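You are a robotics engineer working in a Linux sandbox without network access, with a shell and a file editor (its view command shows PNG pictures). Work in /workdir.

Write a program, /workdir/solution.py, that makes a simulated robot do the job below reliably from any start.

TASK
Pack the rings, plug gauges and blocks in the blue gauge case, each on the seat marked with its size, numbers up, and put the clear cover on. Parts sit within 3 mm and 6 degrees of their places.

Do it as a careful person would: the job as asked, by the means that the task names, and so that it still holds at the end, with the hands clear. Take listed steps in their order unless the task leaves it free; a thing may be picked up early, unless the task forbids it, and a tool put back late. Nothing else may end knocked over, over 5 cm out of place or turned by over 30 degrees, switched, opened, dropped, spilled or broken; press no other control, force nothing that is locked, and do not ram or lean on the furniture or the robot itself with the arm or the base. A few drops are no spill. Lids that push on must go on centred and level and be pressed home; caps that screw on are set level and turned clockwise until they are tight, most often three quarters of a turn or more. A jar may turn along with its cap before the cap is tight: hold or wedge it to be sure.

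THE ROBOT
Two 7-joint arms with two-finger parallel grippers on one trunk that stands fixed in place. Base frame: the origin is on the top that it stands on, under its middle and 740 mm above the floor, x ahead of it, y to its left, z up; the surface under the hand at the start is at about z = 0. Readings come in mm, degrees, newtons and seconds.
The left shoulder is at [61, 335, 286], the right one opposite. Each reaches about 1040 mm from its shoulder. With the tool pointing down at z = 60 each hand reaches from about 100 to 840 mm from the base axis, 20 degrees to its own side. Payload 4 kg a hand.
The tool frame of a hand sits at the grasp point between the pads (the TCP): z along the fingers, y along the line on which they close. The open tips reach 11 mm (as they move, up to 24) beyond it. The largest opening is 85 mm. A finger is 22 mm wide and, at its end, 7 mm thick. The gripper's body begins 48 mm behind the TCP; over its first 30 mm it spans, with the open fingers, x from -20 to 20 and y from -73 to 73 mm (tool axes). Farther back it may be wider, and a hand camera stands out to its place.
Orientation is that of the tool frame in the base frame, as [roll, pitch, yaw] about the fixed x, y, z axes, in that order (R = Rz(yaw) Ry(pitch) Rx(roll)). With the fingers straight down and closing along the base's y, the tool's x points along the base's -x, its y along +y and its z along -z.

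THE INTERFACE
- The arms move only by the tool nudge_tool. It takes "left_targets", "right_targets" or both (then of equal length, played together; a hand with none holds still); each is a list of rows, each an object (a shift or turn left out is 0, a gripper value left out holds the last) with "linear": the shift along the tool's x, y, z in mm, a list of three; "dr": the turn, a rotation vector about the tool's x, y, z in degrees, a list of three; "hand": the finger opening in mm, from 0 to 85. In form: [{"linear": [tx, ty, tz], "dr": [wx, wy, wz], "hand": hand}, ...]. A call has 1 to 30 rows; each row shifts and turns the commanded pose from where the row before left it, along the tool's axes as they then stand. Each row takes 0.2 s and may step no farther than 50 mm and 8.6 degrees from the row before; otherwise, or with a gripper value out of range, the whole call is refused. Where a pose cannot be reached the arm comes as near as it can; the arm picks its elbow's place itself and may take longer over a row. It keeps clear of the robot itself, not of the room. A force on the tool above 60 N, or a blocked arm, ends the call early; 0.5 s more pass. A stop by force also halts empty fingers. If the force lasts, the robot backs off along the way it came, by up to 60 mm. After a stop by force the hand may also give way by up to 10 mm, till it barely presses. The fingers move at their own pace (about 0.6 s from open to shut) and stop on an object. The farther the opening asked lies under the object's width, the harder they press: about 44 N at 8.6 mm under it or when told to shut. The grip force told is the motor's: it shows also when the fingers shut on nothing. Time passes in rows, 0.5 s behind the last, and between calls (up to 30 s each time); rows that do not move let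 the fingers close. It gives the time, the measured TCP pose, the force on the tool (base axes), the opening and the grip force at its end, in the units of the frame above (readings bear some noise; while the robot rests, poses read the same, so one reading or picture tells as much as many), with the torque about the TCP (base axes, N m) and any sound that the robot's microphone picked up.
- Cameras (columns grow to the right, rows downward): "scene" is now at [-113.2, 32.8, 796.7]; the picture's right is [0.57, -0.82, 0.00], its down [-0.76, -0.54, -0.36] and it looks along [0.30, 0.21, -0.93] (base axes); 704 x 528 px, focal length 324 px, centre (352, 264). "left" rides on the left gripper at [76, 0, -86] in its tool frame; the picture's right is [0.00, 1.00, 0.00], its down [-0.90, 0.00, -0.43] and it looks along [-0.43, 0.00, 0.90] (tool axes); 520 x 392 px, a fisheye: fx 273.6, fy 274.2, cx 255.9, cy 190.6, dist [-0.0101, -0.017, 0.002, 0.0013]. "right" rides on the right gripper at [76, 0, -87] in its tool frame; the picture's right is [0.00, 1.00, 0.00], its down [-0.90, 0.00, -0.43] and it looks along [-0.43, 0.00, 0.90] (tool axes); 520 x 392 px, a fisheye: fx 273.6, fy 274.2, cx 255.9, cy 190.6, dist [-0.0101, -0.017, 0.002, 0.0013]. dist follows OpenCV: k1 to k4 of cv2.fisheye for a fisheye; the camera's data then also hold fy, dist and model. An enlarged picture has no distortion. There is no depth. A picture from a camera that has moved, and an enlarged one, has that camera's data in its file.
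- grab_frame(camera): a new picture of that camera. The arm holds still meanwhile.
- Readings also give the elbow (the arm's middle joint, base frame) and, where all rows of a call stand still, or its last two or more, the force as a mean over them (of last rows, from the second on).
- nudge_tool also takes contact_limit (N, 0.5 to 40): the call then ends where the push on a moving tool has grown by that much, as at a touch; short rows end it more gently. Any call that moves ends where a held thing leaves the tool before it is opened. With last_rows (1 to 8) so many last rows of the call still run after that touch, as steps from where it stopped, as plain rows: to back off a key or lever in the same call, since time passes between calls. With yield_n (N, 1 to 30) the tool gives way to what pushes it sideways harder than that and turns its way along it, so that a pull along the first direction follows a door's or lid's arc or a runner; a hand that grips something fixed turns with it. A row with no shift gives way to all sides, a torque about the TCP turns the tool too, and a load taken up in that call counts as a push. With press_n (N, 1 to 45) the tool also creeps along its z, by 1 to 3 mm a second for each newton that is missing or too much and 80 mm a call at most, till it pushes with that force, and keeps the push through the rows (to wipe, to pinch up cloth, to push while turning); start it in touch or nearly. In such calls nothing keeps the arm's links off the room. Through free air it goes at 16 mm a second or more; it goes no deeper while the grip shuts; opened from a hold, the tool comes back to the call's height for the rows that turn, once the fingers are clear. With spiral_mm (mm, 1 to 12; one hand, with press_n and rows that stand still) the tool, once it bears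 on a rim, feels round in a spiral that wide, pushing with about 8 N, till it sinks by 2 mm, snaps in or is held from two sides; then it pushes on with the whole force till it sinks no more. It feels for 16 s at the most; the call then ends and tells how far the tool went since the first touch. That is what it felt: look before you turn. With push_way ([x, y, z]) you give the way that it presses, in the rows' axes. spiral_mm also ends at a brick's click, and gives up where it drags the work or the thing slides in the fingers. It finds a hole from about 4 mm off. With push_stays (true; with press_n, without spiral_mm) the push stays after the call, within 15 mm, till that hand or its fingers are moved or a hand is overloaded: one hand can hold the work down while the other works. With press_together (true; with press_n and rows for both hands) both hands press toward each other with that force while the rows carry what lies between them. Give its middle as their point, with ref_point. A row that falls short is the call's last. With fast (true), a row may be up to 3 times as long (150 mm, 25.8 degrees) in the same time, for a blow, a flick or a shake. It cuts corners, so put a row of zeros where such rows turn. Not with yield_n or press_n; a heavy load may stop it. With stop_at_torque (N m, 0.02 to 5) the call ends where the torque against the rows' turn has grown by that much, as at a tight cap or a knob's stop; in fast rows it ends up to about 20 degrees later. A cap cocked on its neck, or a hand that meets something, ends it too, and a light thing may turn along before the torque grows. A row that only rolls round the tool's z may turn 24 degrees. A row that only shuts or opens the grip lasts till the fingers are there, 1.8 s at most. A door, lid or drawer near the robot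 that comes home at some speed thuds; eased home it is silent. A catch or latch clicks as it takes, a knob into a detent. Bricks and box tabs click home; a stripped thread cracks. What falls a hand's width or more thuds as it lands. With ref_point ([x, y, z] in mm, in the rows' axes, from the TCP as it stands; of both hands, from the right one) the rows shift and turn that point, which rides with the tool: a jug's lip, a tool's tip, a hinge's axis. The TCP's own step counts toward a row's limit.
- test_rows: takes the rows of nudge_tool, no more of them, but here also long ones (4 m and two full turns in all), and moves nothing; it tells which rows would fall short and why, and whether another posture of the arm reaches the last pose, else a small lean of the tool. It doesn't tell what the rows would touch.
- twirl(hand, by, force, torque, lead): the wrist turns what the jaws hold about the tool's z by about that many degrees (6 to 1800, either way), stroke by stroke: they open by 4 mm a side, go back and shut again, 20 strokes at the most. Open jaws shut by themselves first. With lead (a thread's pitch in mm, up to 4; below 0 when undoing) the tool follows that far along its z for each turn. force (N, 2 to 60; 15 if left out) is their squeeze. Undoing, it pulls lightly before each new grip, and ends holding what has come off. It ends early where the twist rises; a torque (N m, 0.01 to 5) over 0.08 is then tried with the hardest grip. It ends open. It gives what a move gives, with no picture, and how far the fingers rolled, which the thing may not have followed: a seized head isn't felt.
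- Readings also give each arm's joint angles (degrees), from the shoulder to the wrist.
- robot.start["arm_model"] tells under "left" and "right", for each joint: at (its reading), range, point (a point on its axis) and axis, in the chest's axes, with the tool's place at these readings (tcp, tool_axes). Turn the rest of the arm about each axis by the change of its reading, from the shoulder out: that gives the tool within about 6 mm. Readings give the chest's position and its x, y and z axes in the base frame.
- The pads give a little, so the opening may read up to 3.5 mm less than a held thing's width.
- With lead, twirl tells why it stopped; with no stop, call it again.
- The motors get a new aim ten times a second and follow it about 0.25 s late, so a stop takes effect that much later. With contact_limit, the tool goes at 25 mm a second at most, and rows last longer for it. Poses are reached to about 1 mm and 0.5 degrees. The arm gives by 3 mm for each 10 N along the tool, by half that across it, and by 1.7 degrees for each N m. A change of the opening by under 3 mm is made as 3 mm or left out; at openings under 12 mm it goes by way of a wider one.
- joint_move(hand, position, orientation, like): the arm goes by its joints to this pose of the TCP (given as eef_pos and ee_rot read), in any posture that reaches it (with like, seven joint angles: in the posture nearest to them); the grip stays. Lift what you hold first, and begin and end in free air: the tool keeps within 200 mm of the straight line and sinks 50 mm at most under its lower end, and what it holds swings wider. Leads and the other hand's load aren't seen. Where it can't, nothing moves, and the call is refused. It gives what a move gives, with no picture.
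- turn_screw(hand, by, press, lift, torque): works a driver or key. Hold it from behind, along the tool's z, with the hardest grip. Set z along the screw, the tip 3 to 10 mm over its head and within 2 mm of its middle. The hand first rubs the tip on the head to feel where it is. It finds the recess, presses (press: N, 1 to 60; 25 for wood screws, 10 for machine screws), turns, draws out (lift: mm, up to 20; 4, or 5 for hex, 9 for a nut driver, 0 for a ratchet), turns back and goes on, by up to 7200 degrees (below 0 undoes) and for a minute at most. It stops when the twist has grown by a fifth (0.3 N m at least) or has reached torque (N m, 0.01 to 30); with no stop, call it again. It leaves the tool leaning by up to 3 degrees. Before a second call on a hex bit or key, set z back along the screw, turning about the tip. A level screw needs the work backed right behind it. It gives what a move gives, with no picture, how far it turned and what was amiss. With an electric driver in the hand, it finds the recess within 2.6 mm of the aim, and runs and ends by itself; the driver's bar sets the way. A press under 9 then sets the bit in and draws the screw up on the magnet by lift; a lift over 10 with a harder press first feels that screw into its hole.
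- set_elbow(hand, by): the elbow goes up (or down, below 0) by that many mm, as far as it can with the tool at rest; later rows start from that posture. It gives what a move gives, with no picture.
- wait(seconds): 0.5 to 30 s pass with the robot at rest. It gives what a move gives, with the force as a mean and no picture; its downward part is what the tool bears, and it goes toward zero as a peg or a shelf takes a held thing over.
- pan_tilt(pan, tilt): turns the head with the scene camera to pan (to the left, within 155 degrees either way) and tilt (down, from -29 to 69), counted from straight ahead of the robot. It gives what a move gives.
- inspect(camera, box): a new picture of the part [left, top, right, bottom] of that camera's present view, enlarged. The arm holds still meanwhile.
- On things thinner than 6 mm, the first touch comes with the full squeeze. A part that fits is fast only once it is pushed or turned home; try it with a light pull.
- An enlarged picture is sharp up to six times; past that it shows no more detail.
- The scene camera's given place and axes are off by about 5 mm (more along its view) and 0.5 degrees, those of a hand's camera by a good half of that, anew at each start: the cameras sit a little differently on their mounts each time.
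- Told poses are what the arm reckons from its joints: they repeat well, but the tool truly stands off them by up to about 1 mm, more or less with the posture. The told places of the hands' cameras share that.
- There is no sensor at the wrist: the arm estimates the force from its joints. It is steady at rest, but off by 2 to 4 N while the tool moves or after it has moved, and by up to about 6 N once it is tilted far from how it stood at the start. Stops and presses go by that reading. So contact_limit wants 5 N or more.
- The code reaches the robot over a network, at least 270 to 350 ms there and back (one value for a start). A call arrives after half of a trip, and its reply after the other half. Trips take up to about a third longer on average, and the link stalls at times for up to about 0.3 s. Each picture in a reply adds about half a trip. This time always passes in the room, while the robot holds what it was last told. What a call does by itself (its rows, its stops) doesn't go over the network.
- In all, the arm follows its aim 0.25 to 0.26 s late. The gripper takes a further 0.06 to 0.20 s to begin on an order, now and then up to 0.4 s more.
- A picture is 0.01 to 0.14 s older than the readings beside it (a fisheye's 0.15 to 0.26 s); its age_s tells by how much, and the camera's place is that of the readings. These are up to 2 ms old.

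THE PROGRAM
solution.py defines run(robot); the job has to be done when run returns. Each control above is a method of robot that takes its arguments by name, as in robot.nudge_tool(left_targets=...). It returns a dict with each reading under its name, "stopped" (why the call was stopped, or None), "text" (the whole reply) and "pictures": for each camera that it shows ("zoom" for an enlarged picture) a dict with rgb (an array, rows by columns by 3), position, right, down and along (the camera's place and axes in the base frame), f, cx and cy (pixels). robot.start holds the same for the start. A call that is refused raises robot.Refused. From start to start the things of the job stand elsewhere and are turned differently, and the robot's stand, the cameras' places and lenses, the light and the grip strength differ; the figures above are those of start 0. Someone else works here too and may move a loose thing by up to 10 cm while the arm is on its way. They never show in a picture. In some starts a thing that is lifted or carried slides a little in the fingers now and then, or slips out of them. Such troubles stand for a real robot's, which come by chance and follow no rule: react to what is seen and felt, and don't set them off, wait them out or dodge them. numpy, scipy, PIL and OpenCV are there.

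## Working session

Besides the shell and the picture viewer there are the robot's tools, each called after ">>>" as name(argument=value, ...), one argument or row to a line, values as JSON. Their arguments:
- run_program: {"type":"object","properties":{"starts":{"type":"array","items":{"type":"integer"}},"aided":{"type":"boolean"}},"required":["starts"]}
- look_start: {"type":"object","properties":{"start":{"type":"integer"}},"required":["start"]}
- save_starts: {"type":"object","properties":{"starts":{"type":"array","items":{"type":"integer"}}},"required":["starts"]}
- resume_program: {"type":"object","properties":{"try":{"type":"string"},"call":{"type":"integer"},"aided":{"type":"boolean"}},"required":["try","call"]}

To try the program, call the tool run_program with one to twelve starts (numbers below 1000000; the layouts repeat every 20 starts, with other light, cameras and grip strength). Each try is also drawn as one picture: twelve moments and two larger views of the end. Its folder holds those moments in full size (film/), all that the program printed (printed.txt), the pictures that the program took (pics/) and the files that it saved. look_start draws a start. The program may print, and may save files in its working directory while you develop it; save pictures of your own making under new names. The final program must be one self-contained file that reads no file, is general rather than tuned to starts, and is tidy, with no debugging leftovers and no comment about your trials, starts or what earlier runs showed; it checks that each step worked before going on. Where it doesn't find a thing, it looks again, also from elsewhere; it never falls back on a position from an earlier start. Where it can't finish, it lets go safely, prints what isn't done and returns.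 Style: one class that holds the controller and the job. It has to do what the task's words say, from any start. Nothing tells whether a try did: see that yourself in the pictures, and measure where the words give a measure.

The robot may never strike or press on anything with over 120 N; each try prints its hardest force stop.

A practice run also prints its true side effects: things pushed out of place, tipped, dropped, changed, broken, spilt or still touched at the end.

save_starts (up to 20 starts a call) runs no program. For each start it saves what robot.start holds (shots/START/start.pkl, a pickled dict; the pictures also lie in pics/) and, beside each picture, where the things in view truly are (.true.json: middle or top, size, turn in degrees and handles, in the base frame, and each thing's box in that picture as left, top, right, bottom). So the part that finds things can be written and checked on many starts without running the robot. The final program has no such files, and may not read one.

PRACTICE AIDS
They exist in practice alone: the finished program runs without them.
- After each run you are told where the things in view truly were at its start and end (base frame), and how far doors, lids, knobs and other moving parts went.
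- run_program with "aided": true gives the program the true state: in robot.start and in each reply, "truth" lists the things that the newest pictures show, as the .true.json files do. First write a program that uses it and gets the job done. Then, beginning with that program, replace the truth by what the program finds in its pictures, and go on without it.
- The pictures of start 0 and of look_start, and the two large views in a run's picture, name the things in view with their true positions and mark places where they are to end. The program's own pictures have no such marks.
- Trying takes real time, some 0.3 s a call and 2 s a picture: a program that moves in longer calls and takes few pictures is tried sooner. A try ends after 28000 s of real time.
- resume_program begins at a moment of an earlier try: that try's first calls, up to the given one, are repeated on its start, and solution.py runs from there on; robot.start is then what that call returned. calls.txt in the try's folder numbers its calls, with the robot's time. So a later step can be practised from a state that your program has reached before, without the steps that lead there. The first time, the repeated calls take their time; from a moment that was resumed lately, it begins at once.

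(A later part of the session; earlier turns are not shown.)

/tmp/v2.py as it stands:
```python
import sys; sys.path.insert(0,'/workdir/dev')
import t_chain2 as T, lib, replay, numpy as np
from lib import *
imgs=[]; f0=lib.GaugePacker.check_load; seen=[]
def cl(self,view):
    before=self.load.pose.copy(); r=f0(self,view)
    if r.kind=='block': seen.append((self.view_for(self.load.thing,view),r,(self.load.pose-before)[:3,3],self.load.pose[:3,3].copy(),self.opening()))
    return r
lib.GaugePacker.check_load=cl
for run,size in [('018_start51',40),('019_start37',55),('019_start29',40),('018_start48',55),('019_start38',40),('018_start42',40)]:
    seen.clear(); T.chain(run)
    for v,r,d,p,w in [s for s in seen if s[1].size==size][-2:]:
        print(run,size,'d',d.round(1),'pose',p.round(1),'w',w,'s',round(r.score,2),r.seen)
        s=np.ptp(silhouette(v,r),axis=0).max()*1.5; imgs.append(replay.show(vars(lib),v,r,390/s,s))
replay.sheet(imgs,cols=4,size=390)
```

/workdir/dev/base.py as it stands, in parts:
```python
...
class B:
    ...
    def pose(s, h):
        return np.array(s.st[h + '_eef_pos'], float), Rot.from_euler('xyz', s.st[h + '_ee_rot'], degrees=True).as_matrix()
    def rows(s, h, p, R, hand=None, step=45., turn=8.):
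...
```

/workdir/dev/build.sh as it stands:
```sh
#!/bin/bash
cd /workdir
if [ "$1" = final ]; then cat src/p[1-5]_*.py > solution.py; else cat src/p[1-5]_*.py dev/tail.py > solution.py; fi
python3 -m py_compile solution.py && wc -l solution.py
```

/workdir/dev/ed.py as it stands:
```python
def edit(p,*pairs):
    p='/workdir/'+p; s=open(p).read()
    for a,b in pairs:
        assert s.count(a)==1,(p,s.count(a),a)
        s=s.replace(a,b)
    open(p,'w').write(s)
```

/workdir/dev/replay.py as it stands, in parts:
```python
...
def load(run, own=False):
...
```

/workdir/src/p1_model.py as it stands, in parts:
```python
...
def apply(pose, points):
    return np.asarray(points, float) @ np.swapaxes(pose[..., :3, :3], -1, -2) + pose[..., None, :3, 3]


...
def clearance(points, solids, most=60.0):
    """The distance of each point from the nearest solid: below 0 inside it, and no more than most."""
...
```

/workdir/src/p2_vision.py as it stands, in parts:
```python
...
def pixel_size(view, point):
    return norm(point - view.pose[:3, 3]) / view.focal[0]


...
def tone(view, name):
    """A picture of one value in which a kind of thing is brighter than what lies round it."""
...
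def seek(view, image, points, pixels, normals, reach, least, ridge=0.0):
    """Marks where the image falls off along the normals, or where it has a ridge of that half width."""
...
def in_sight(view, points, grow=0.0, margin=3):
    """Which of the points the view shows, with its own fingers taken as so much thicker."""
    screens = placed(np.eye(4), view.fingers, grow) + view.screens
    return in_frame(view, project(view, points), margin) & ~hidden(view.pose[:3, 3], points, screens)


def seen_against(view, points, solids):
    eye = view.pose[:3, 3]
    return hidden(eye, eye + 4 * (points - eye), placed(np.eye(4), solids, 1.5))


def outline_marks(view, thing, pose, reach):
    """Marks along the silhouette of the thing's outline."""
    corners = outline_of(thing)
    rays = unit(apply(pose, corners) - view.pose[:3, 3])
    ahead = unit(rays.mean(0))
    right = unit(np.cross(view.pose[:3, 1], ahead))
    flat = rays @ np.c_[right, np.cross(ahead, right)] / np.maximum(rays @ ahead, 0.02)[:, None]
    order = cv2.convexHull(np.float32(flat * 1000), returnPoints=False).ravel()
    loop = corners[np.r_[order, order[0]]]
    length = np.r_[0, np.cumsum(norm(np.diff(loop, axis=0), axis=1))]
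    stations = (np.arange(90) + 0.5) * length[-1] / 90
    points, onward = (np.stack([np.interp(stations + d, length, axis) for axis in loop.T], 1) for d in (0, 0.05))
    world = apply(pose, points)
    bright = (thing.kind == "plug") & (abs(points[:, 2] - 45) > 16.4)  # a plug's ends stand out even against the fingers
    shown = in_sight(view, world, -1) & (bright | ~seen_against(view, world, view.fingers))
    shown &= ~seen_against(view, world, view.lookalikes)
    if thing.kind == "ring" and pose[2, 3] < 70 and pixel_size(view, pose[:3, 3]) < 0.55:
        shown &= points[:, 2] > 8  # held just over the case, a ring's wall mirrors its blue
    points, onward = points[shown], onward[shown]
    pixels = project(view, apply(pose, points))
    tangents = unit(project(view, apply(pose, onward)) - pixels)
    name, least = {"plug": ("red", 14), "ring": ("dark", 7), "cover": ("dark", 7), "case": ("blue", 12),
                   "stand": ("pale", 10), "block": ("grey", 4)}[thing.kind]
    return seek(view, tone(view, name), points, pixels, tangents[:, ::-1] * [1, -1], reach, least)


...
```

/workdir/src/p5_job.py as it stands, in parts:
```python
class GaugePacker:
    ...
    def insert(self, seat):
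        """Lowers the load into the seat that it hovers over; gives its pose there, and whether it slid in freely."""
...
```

View /workdir/pics/a.png

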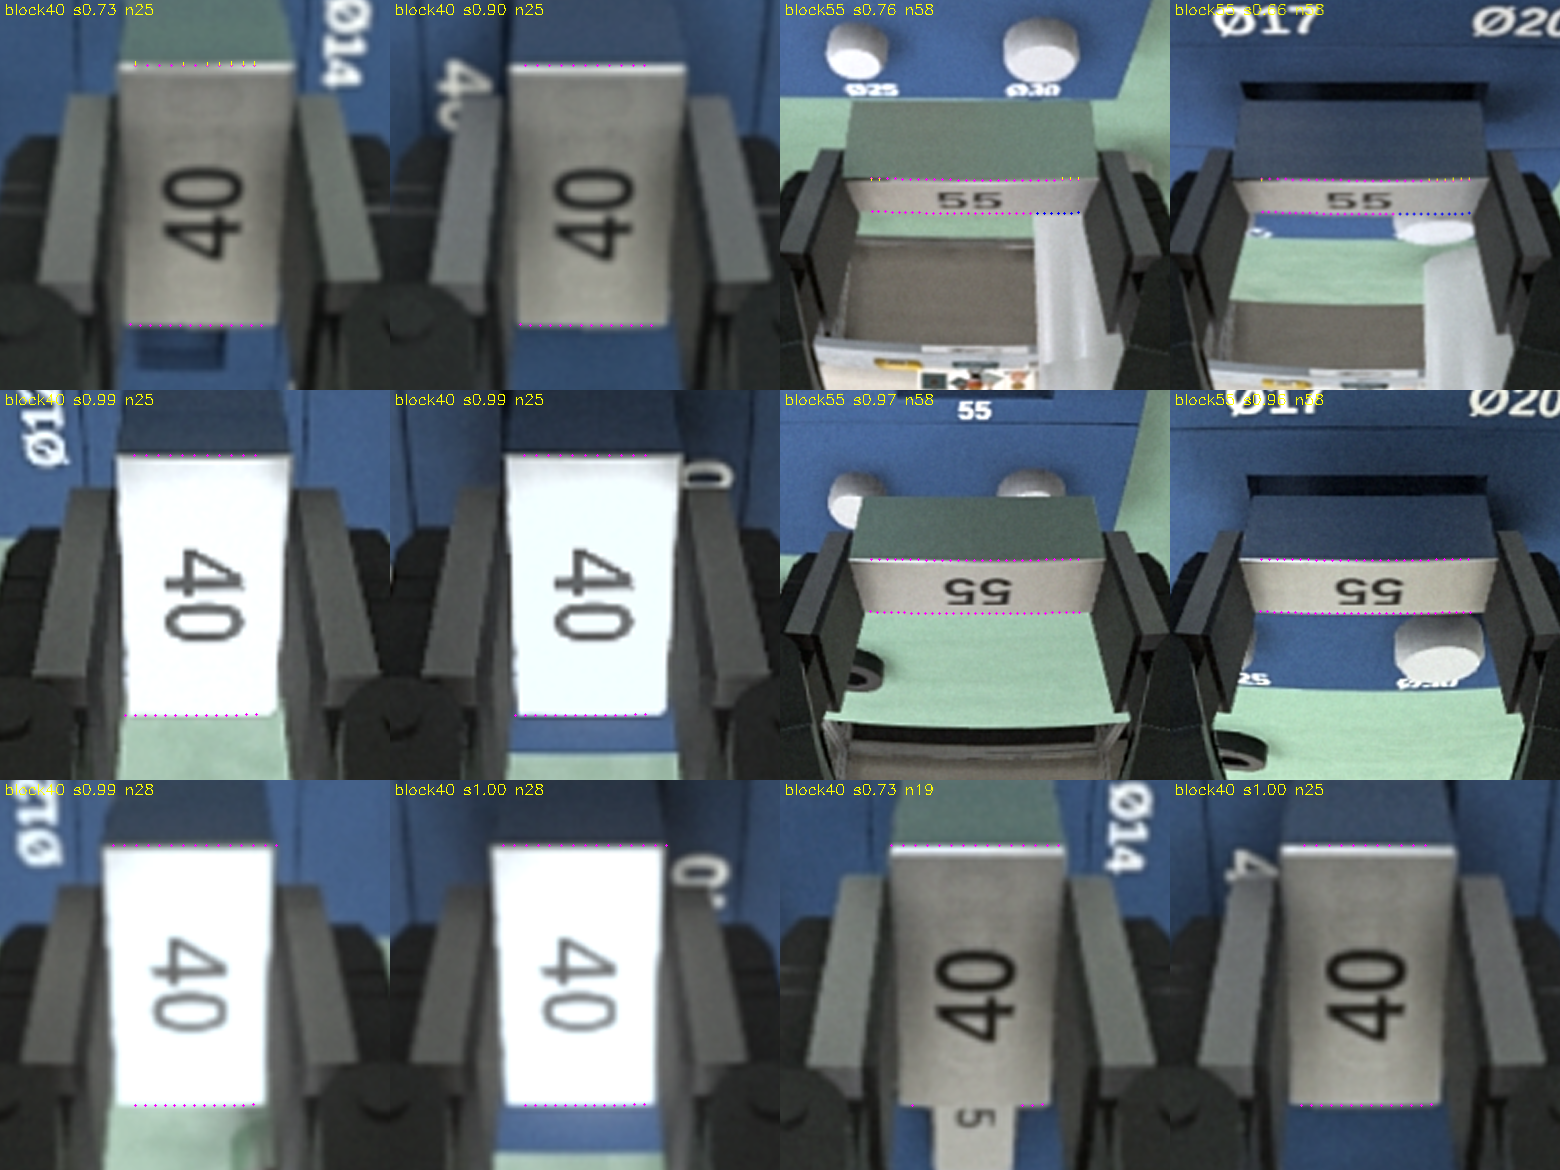

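```bash
cd /workdir && export OMP_NUM_THREADS=1 && python3 - <<'EOF'
import sys; sys.path.insert(0,'/workdir/dev'); from ed import edit
edit('src/p2_vision.py',("""    bright = (thing.kind == "plug") & (abs(points[:, 2] - 45) > 16.4)  # a plug's ends stand out even against the fingers
""","""    ends = (thing.kind == "plug") & (abs(points[:, 2] - 45) > 16.4)
    bright = ends | (thing.kind == "block")  # these stand out even against the fingers
"""))
EOF
cd dev; python3 t_chain2.py 018,019; python3 /tmp/v2.py
```

```text
block  39 take [ 0.11 -0.05] part [0.39 0.08 0.57] seat [-0.04  0.14] ERR [ 0.43 -0.06] sd [0.51 0.32] case [ 0.21 -0.11]
plug   79 take [0.07 0.09] part [-0.25  0.24 -0.15] seat [0.01 0.23] ERR [-0.26  0.02] sd [0.5  0.41] case [-0.06  0.01]
ring   60 take [ 0.35 -0.04] part [ 0.29  0.09 -0.2 ] seat [0.09 0.06] ERR [0.2  0.03] sd [0.48 0.35] case [ 0.01 -0.12]
cover  18 take [0.42 0.16] part [ 0.4  -0.21 -1.9 ] seat [-0.01 -0.18] ERR [ 0.41 -0.02] sd [0.58 0.38] case [-0.37  0.12]
outward % [-0.01  0.06] rms 0.485 mount [ 0.07 -0.62  0.23]
toolx tooly outx outy cx cy [ 0.04  0.01 -0.01  0.12  0.02 -0.08] resid [0.48]
018_start51 40 d [0.4 1.3 0.2] pose [-0.5  1.3 33.4] w 19.9 s 0.79 73
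018_start51 40 d [ 0.2  0.2 -0.2] pose [-0.3  1.5 33.2] w 19.9 s 0.8 72
019_start37 55 d [ 0.1 -1.3  0. ] pose [ 9.9 -1.3 30.3] w 54.9 s 0.75 78
019_start37 55 d [ 0.3 -0.4  0.2] pose [10.2 -1.7 30.6] w 54.9 s 0.68 78
019_start29 40 d [-0.8  0.8  0.1] pose [-0.8  0.8 33.6] w 20.1 s 0.8 90
019_start29 40 d [-0.2 -0.   0.3] pose [-1.   0.8 33.8] w 20.1 s 0.91 90
018_start48 55 d [-0.7  0.4 -0.6] pose [ 3.9  0.4 30.5] w 54.8 s 0.93 90
018_start48 55 d [0.6 0.4 0.5] pose [ 4.5  0.8 31. ] w 54.8 s 0.95 90
019_start38 40 d [-0.5 -0.7  0.1] pose [-0.7 -0.7 33.2] w 20.0 s 0.92 90
019_start38 40 d [-0.3 -0.1  0.1] pose [-0.9 -0.8 33.3] w 20.0 s 0.94 90
018_start42 40 d [-0.2  0.3  0.8] pose [-1.3  0.3 34.6] w 20.0 s 0.76 80
018_start42 40 d [-2.9  0.1  1.8] pose [-4.2  0.5 36.4] w 20.0 s 0.92 90
```

View /workdir/pics/a.png

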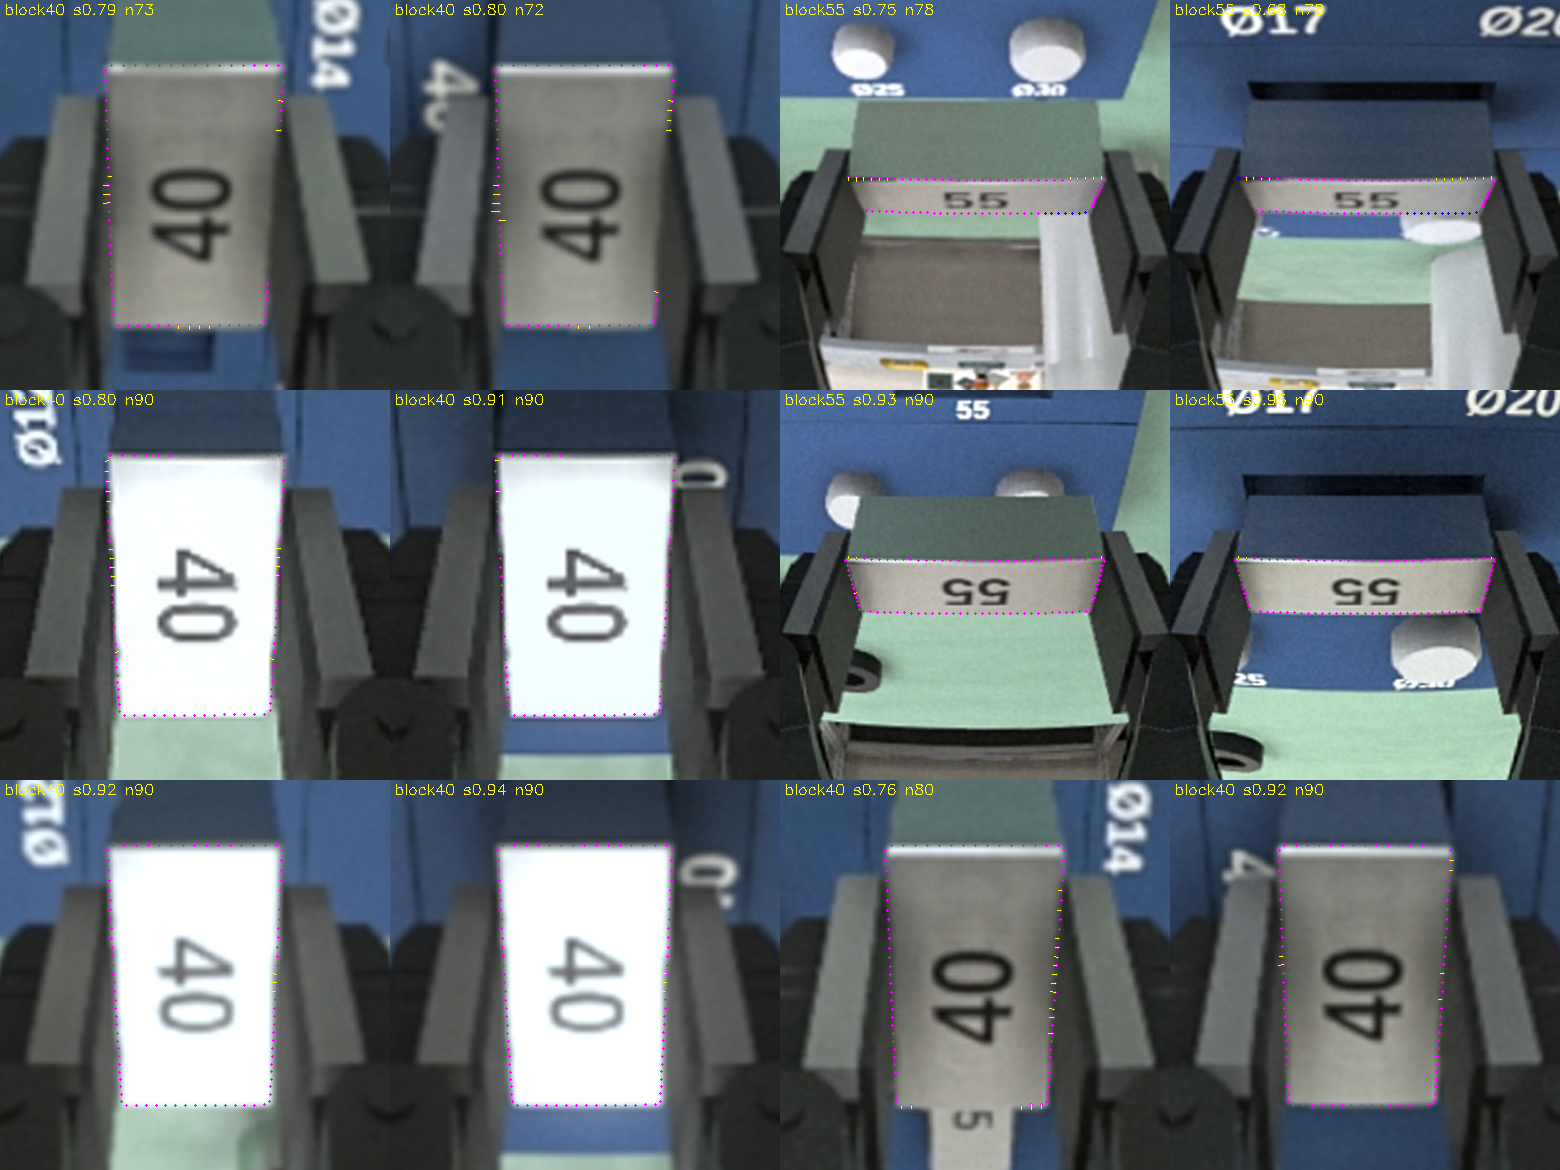

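```bash
cd /workdir && export OMP_NUM_THREADS=1 && python3 - <<'EOF'
import sys; sys.path.insert(0,'/workdir/dev'); from ed import edit
edit('src/p2_vision.py',("""    ends = (thing.kind == "plug") & (abs(points[:, 2] - 45) > 16.4)
    bright = ends | (thing.kind == "block")  # these stand out even against the fingers
    shown = in_sight(view, world, -1) & (bright | ~seen_against(view, world, view.fingers))
""","""    ends = (thing.kind == "plug") & (abs(points[:, 2] - 45) > 16.4)
    bright = ends | (thing.kind == "block")  # these stand out even against the fingers
    shown = in_sight(view, world, -1) & (bright | ~seen_against(view, world, view.fingers))
"""),
("""    return seek(view, tone(view, name), points, pixels, tangents[:, ::-1] * [1, -1], reach, least)
""","""    marks = seek(view, tone(view, name), points, pixels, tangents[:, ::-1] * [1, -1], reach, least)
    if thing.kind == "block" and len(marks):  # the pads bulge over the edges that they press on
        marks[:, 5] += (clearance(apply(pose, points), view.fingers) < 2) * BULGE / pixel_size(view, pose[:3, 3])
    return marks
"""))
EOF
cd dev; for b in 0.3 0.5; do python3 t_chain2.py 018,019 BULGE=$b | head -1;  python3 - <<'EOF'
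import pickle,numpy as np
e=np.array([r['e'][:2] for r in pickle.load(open('/tmp/rows.pkl','rb')) if r['kind']=='block']); print(np.sort(e[:,0]).round(1)); print(np.sort(e[:,1]).round(1))
EOF
done
```

```text
block  39 take [ 0.11 -0.05] part [0.01 0.08 0.08] seat [-0.04  0.14] ERR [ 0.06 -0.06] sd [0.46 0.3 ] case [ 0.14 -0.07]
[-0.9 -0.7 -0.7 -0.7 -0.5 -0.4 -0.3 -0.3 -0.2 -0.2 -0.2 -0.2 -0.2 -0.1
 -0.1 -0.1 -0.1 -0.  -0.  -0.  -0.   0.1  0.1  0.1  0.2  0.3  0.4  0.4
  0.4  0.5  0.5  0.5  0.5  0.6  0.7  0.7  0.7  0.8  0.9]
[-0.6 -0.6 -0.6 -0.4 -0.4 -0.4 -0.3 -0.3 -0.3 -0.3 -0.3 -0.3 -0.3 -0.3
 -0.2 -0.2 -0.2 -0.1 -0.1 -0.1 -0.1 -0.1 -0.   0.   0.   0.   0.1  0.2
  0.2  0.2  0.3  0.3  0.3  0.4  0.4  0.4  0.4  0.4  0.5]
block  39 take [ 0.11 -0.05] part [-0.23  0.08 -0.25] seat [-0.04  0.14] ERR [-0.19 -0.06] sd [0.48 0.31] case [ 0.05 -0.04]
[-1.1 -1.1 -1.  -1.  -0.7 -0.7 -0.7 -0.6 -0.6 -0.5 -0.5 -0.5 -0.5 -0.4
 -0.4 -0.4 -0.3 -0.3 -0.3 -0.2 -0.2 -0.2 -0.1 -0.  -0.   0.1  0.1  0.2
  0.2  0.2  0.3  0.3  0.3  0.4  0.4  0.5  0.6  0.6  0.7]
[-0.6 -0.5 -0.5 -0.5 -0.4 -0.4 -0.3 -0.3 -0.3 -0.3 -0.3 -0.3 -0.3 -0.3
 -0.3 -0.2 -0.2 -0.2 -0.1 -0.1 -0.1 -0.1 -0.1  0.   0.   0.   0.1  0.2
  0.2  0.2  0.3  0.3  0.3  0.3  0.4  0.4  0.4  0.5  0.5]
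```

```bash
cd /workdir && python3 - <<'EOF'
import sys; sys.path.insert(0,'/workdir/dev'); from ed import edit
edit('src/p2_vision.py',("* BULGE /","* 0.3 /"))
EOF
head -30 runs/019_start34/dev.txt | cut -c1-260; cat dev/dg.sh dev/dh.sh
```

```text
[11 12s] survey ca(261,-245) st(367,20) bl55(261,213) bl40(66,-70) ri30(492,16) ri25(419,-248) ri20(151,37) pl20(251,-85) pl(293,-27) pl(223,42) pl(414,160)
[26 42s]   raised 18
[41 71s]   raised 18
[41 71s]   raised 32
[44 81s]   joint_move [149.  46.   7.  72.  18.  95.  34.] [148.  46.   5.  72.  19.  95.  32.]
[48 83s]   test: left hand would fall short: row 3 (row 3: the arm would meet the robot's body; short by 98.0 mm and 35.0 degrees; another posture of the arm reaches the last pose)
[49 83s]   test: left hand would fall short: row 3 (row 3: the arm would meet the robot's body; short by 98.0 mm and 35.0 degrees; another posture of the arm reaches the last pose)
[49 83s]   raised 18
[50 83s]   test: left hand would fall short: row 3, 4, 5 (row 3: the arm would meet the robot's body; short by 96.0 mm and 35.0 degrees; another posture of the arm reaches the last pose)
[51 83s]   test: left hand would fall short: row 3, 4, 5 (row 3: the arm would meet the robot's body; short by 96.0 mm and 35.0 degrees; another posture of the arm reaches the last pose)
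[51 83s]   raised 32
[54 88s] REFUSED joint_move it found no way there; nothing moved
[55 88s]   test: left hand would fall short: row 2, 3 (row 2: the arm would meet the robot's body; short by 25.0 mm and 8.0 degrees; another posture of the arm reaches the last pose)
[56 88s]   test: left hand would fall short: row 2, 3 (row 2: the arm would meet the robot's body; short by 25.0 mm and 8.0 degrees; another posture of the arm reaches the last pose)
[56 88s]   raised 18
[57 88s]   test: left hand would fall short: row 2, 3, 4, 5 (row 2: the arm would meet the robot's body; short by 11.0 mm and 3.0 degrees; another posture of the arm reaches the last pose)
[58 88s]   test: left hand would fall short: row 2, 3, 4, 5 (row 2: the arm would meet the robot's body; short by 11.0 mm and 3.0 degrees; another posture of the arm reaches the last pose)
[58 88s]   raised 32
[61 92s] REFUSED joint_move it found no way there; nothing moved
[61 92s]   raised 18
[62 92s]   test: left hand would fall short: row 4, 5, 6, 7, 8, 9 (row 4: the arm would meet the robot's body; short by 36.0 mm and 24.0 degrees; another posture of the arm reaches the last pose)
[63 92s]   test: left hand would fall short: row 4, 5, 6, 7, 8, 9 (row 4: the arm would meet the robot's body; short by 36.0 mm and 24.0 degrees; another posture of the arm reaches the last pose)
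[63 92s]   raised 32
[66 95s] REFUSED joint_move it found no way there; nothing moved
[67 95s]   test: left hand would fall short: row 8 (row 8: the arm would meet the robot's body; short by 36.0 mm and 19.0 degrees; another posture of the arm reaches the last pose)
[68 95s]   test: left hand would fall short: row 8 (row 8: the arm would meet the robot's body; short by 36.0 mm and 19.0 degrees; another posture of the arm reaches the last pose)
[68 95s]   raised 18
[69 95s]   test: left hand would fall short: row 4, 5, 6, 7, 8, 9, 10 (row 4: the arm would meet the robot's body; short by 14.0 mm and 10.0 degrees; another posture of the arm reaches the last pose)
[70 95s]   test: left hand would fall short: row 4, 5, 6, 7, 8, 9, 10 (row 4: the arm would meet the robot's body; short by 14.0 mm and 10.0 degrees; another posture of the arm reaches the last pose)
[70 95s]   raised 32
#!/bin/bash
grep -vE "fit |held |  test:|REFUSED|raised|inserted|  read |stopped: in row . \(.* hand\): the force|calibrated|joint_move|\] == [a-z]|TRUE SLIDE" runs/$1/dev.txt | sed -E 's/TRUE-EST/T-E/; s/ \[ *-?[0-9]+\. [^]]*\]$/&/; s/  +/ /g; s/dismissed;.*/dismissed/; s/(lined up.*direct [A-Za-z]+).*/\1/; s/ [0-9]+s\]/]/' | awk '{ if ($2=="recovered"||$2=="survey"||$2=="search") { o=$1" "$2; for(i=3;i<=NF;i++) if ($i ~ /[?!=]/) o=o" "$i; print o } else print }' | cut -c1-${2:-130}
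#!/bin/bash
dev/dg.sh $1 | tr '\n' '|' | sed 's/|\[[0-9]*\] PINNED dismissed/ X/g; s/|\[[0-9]*\] lies/ lies/g' | tr '|' '\n' | grep -vE "glimpsed.* X$|direct True$|\] done|survey|search|SOUND|SETBACK the [a-z]* slipped" | sed -E 's/ [a-z]+[0-9]*\?\([^)]*\)//g' | cut -c1-125
```

```bash
cd /workdir && dev/build.sh
```

```text
2126 solution.py
```

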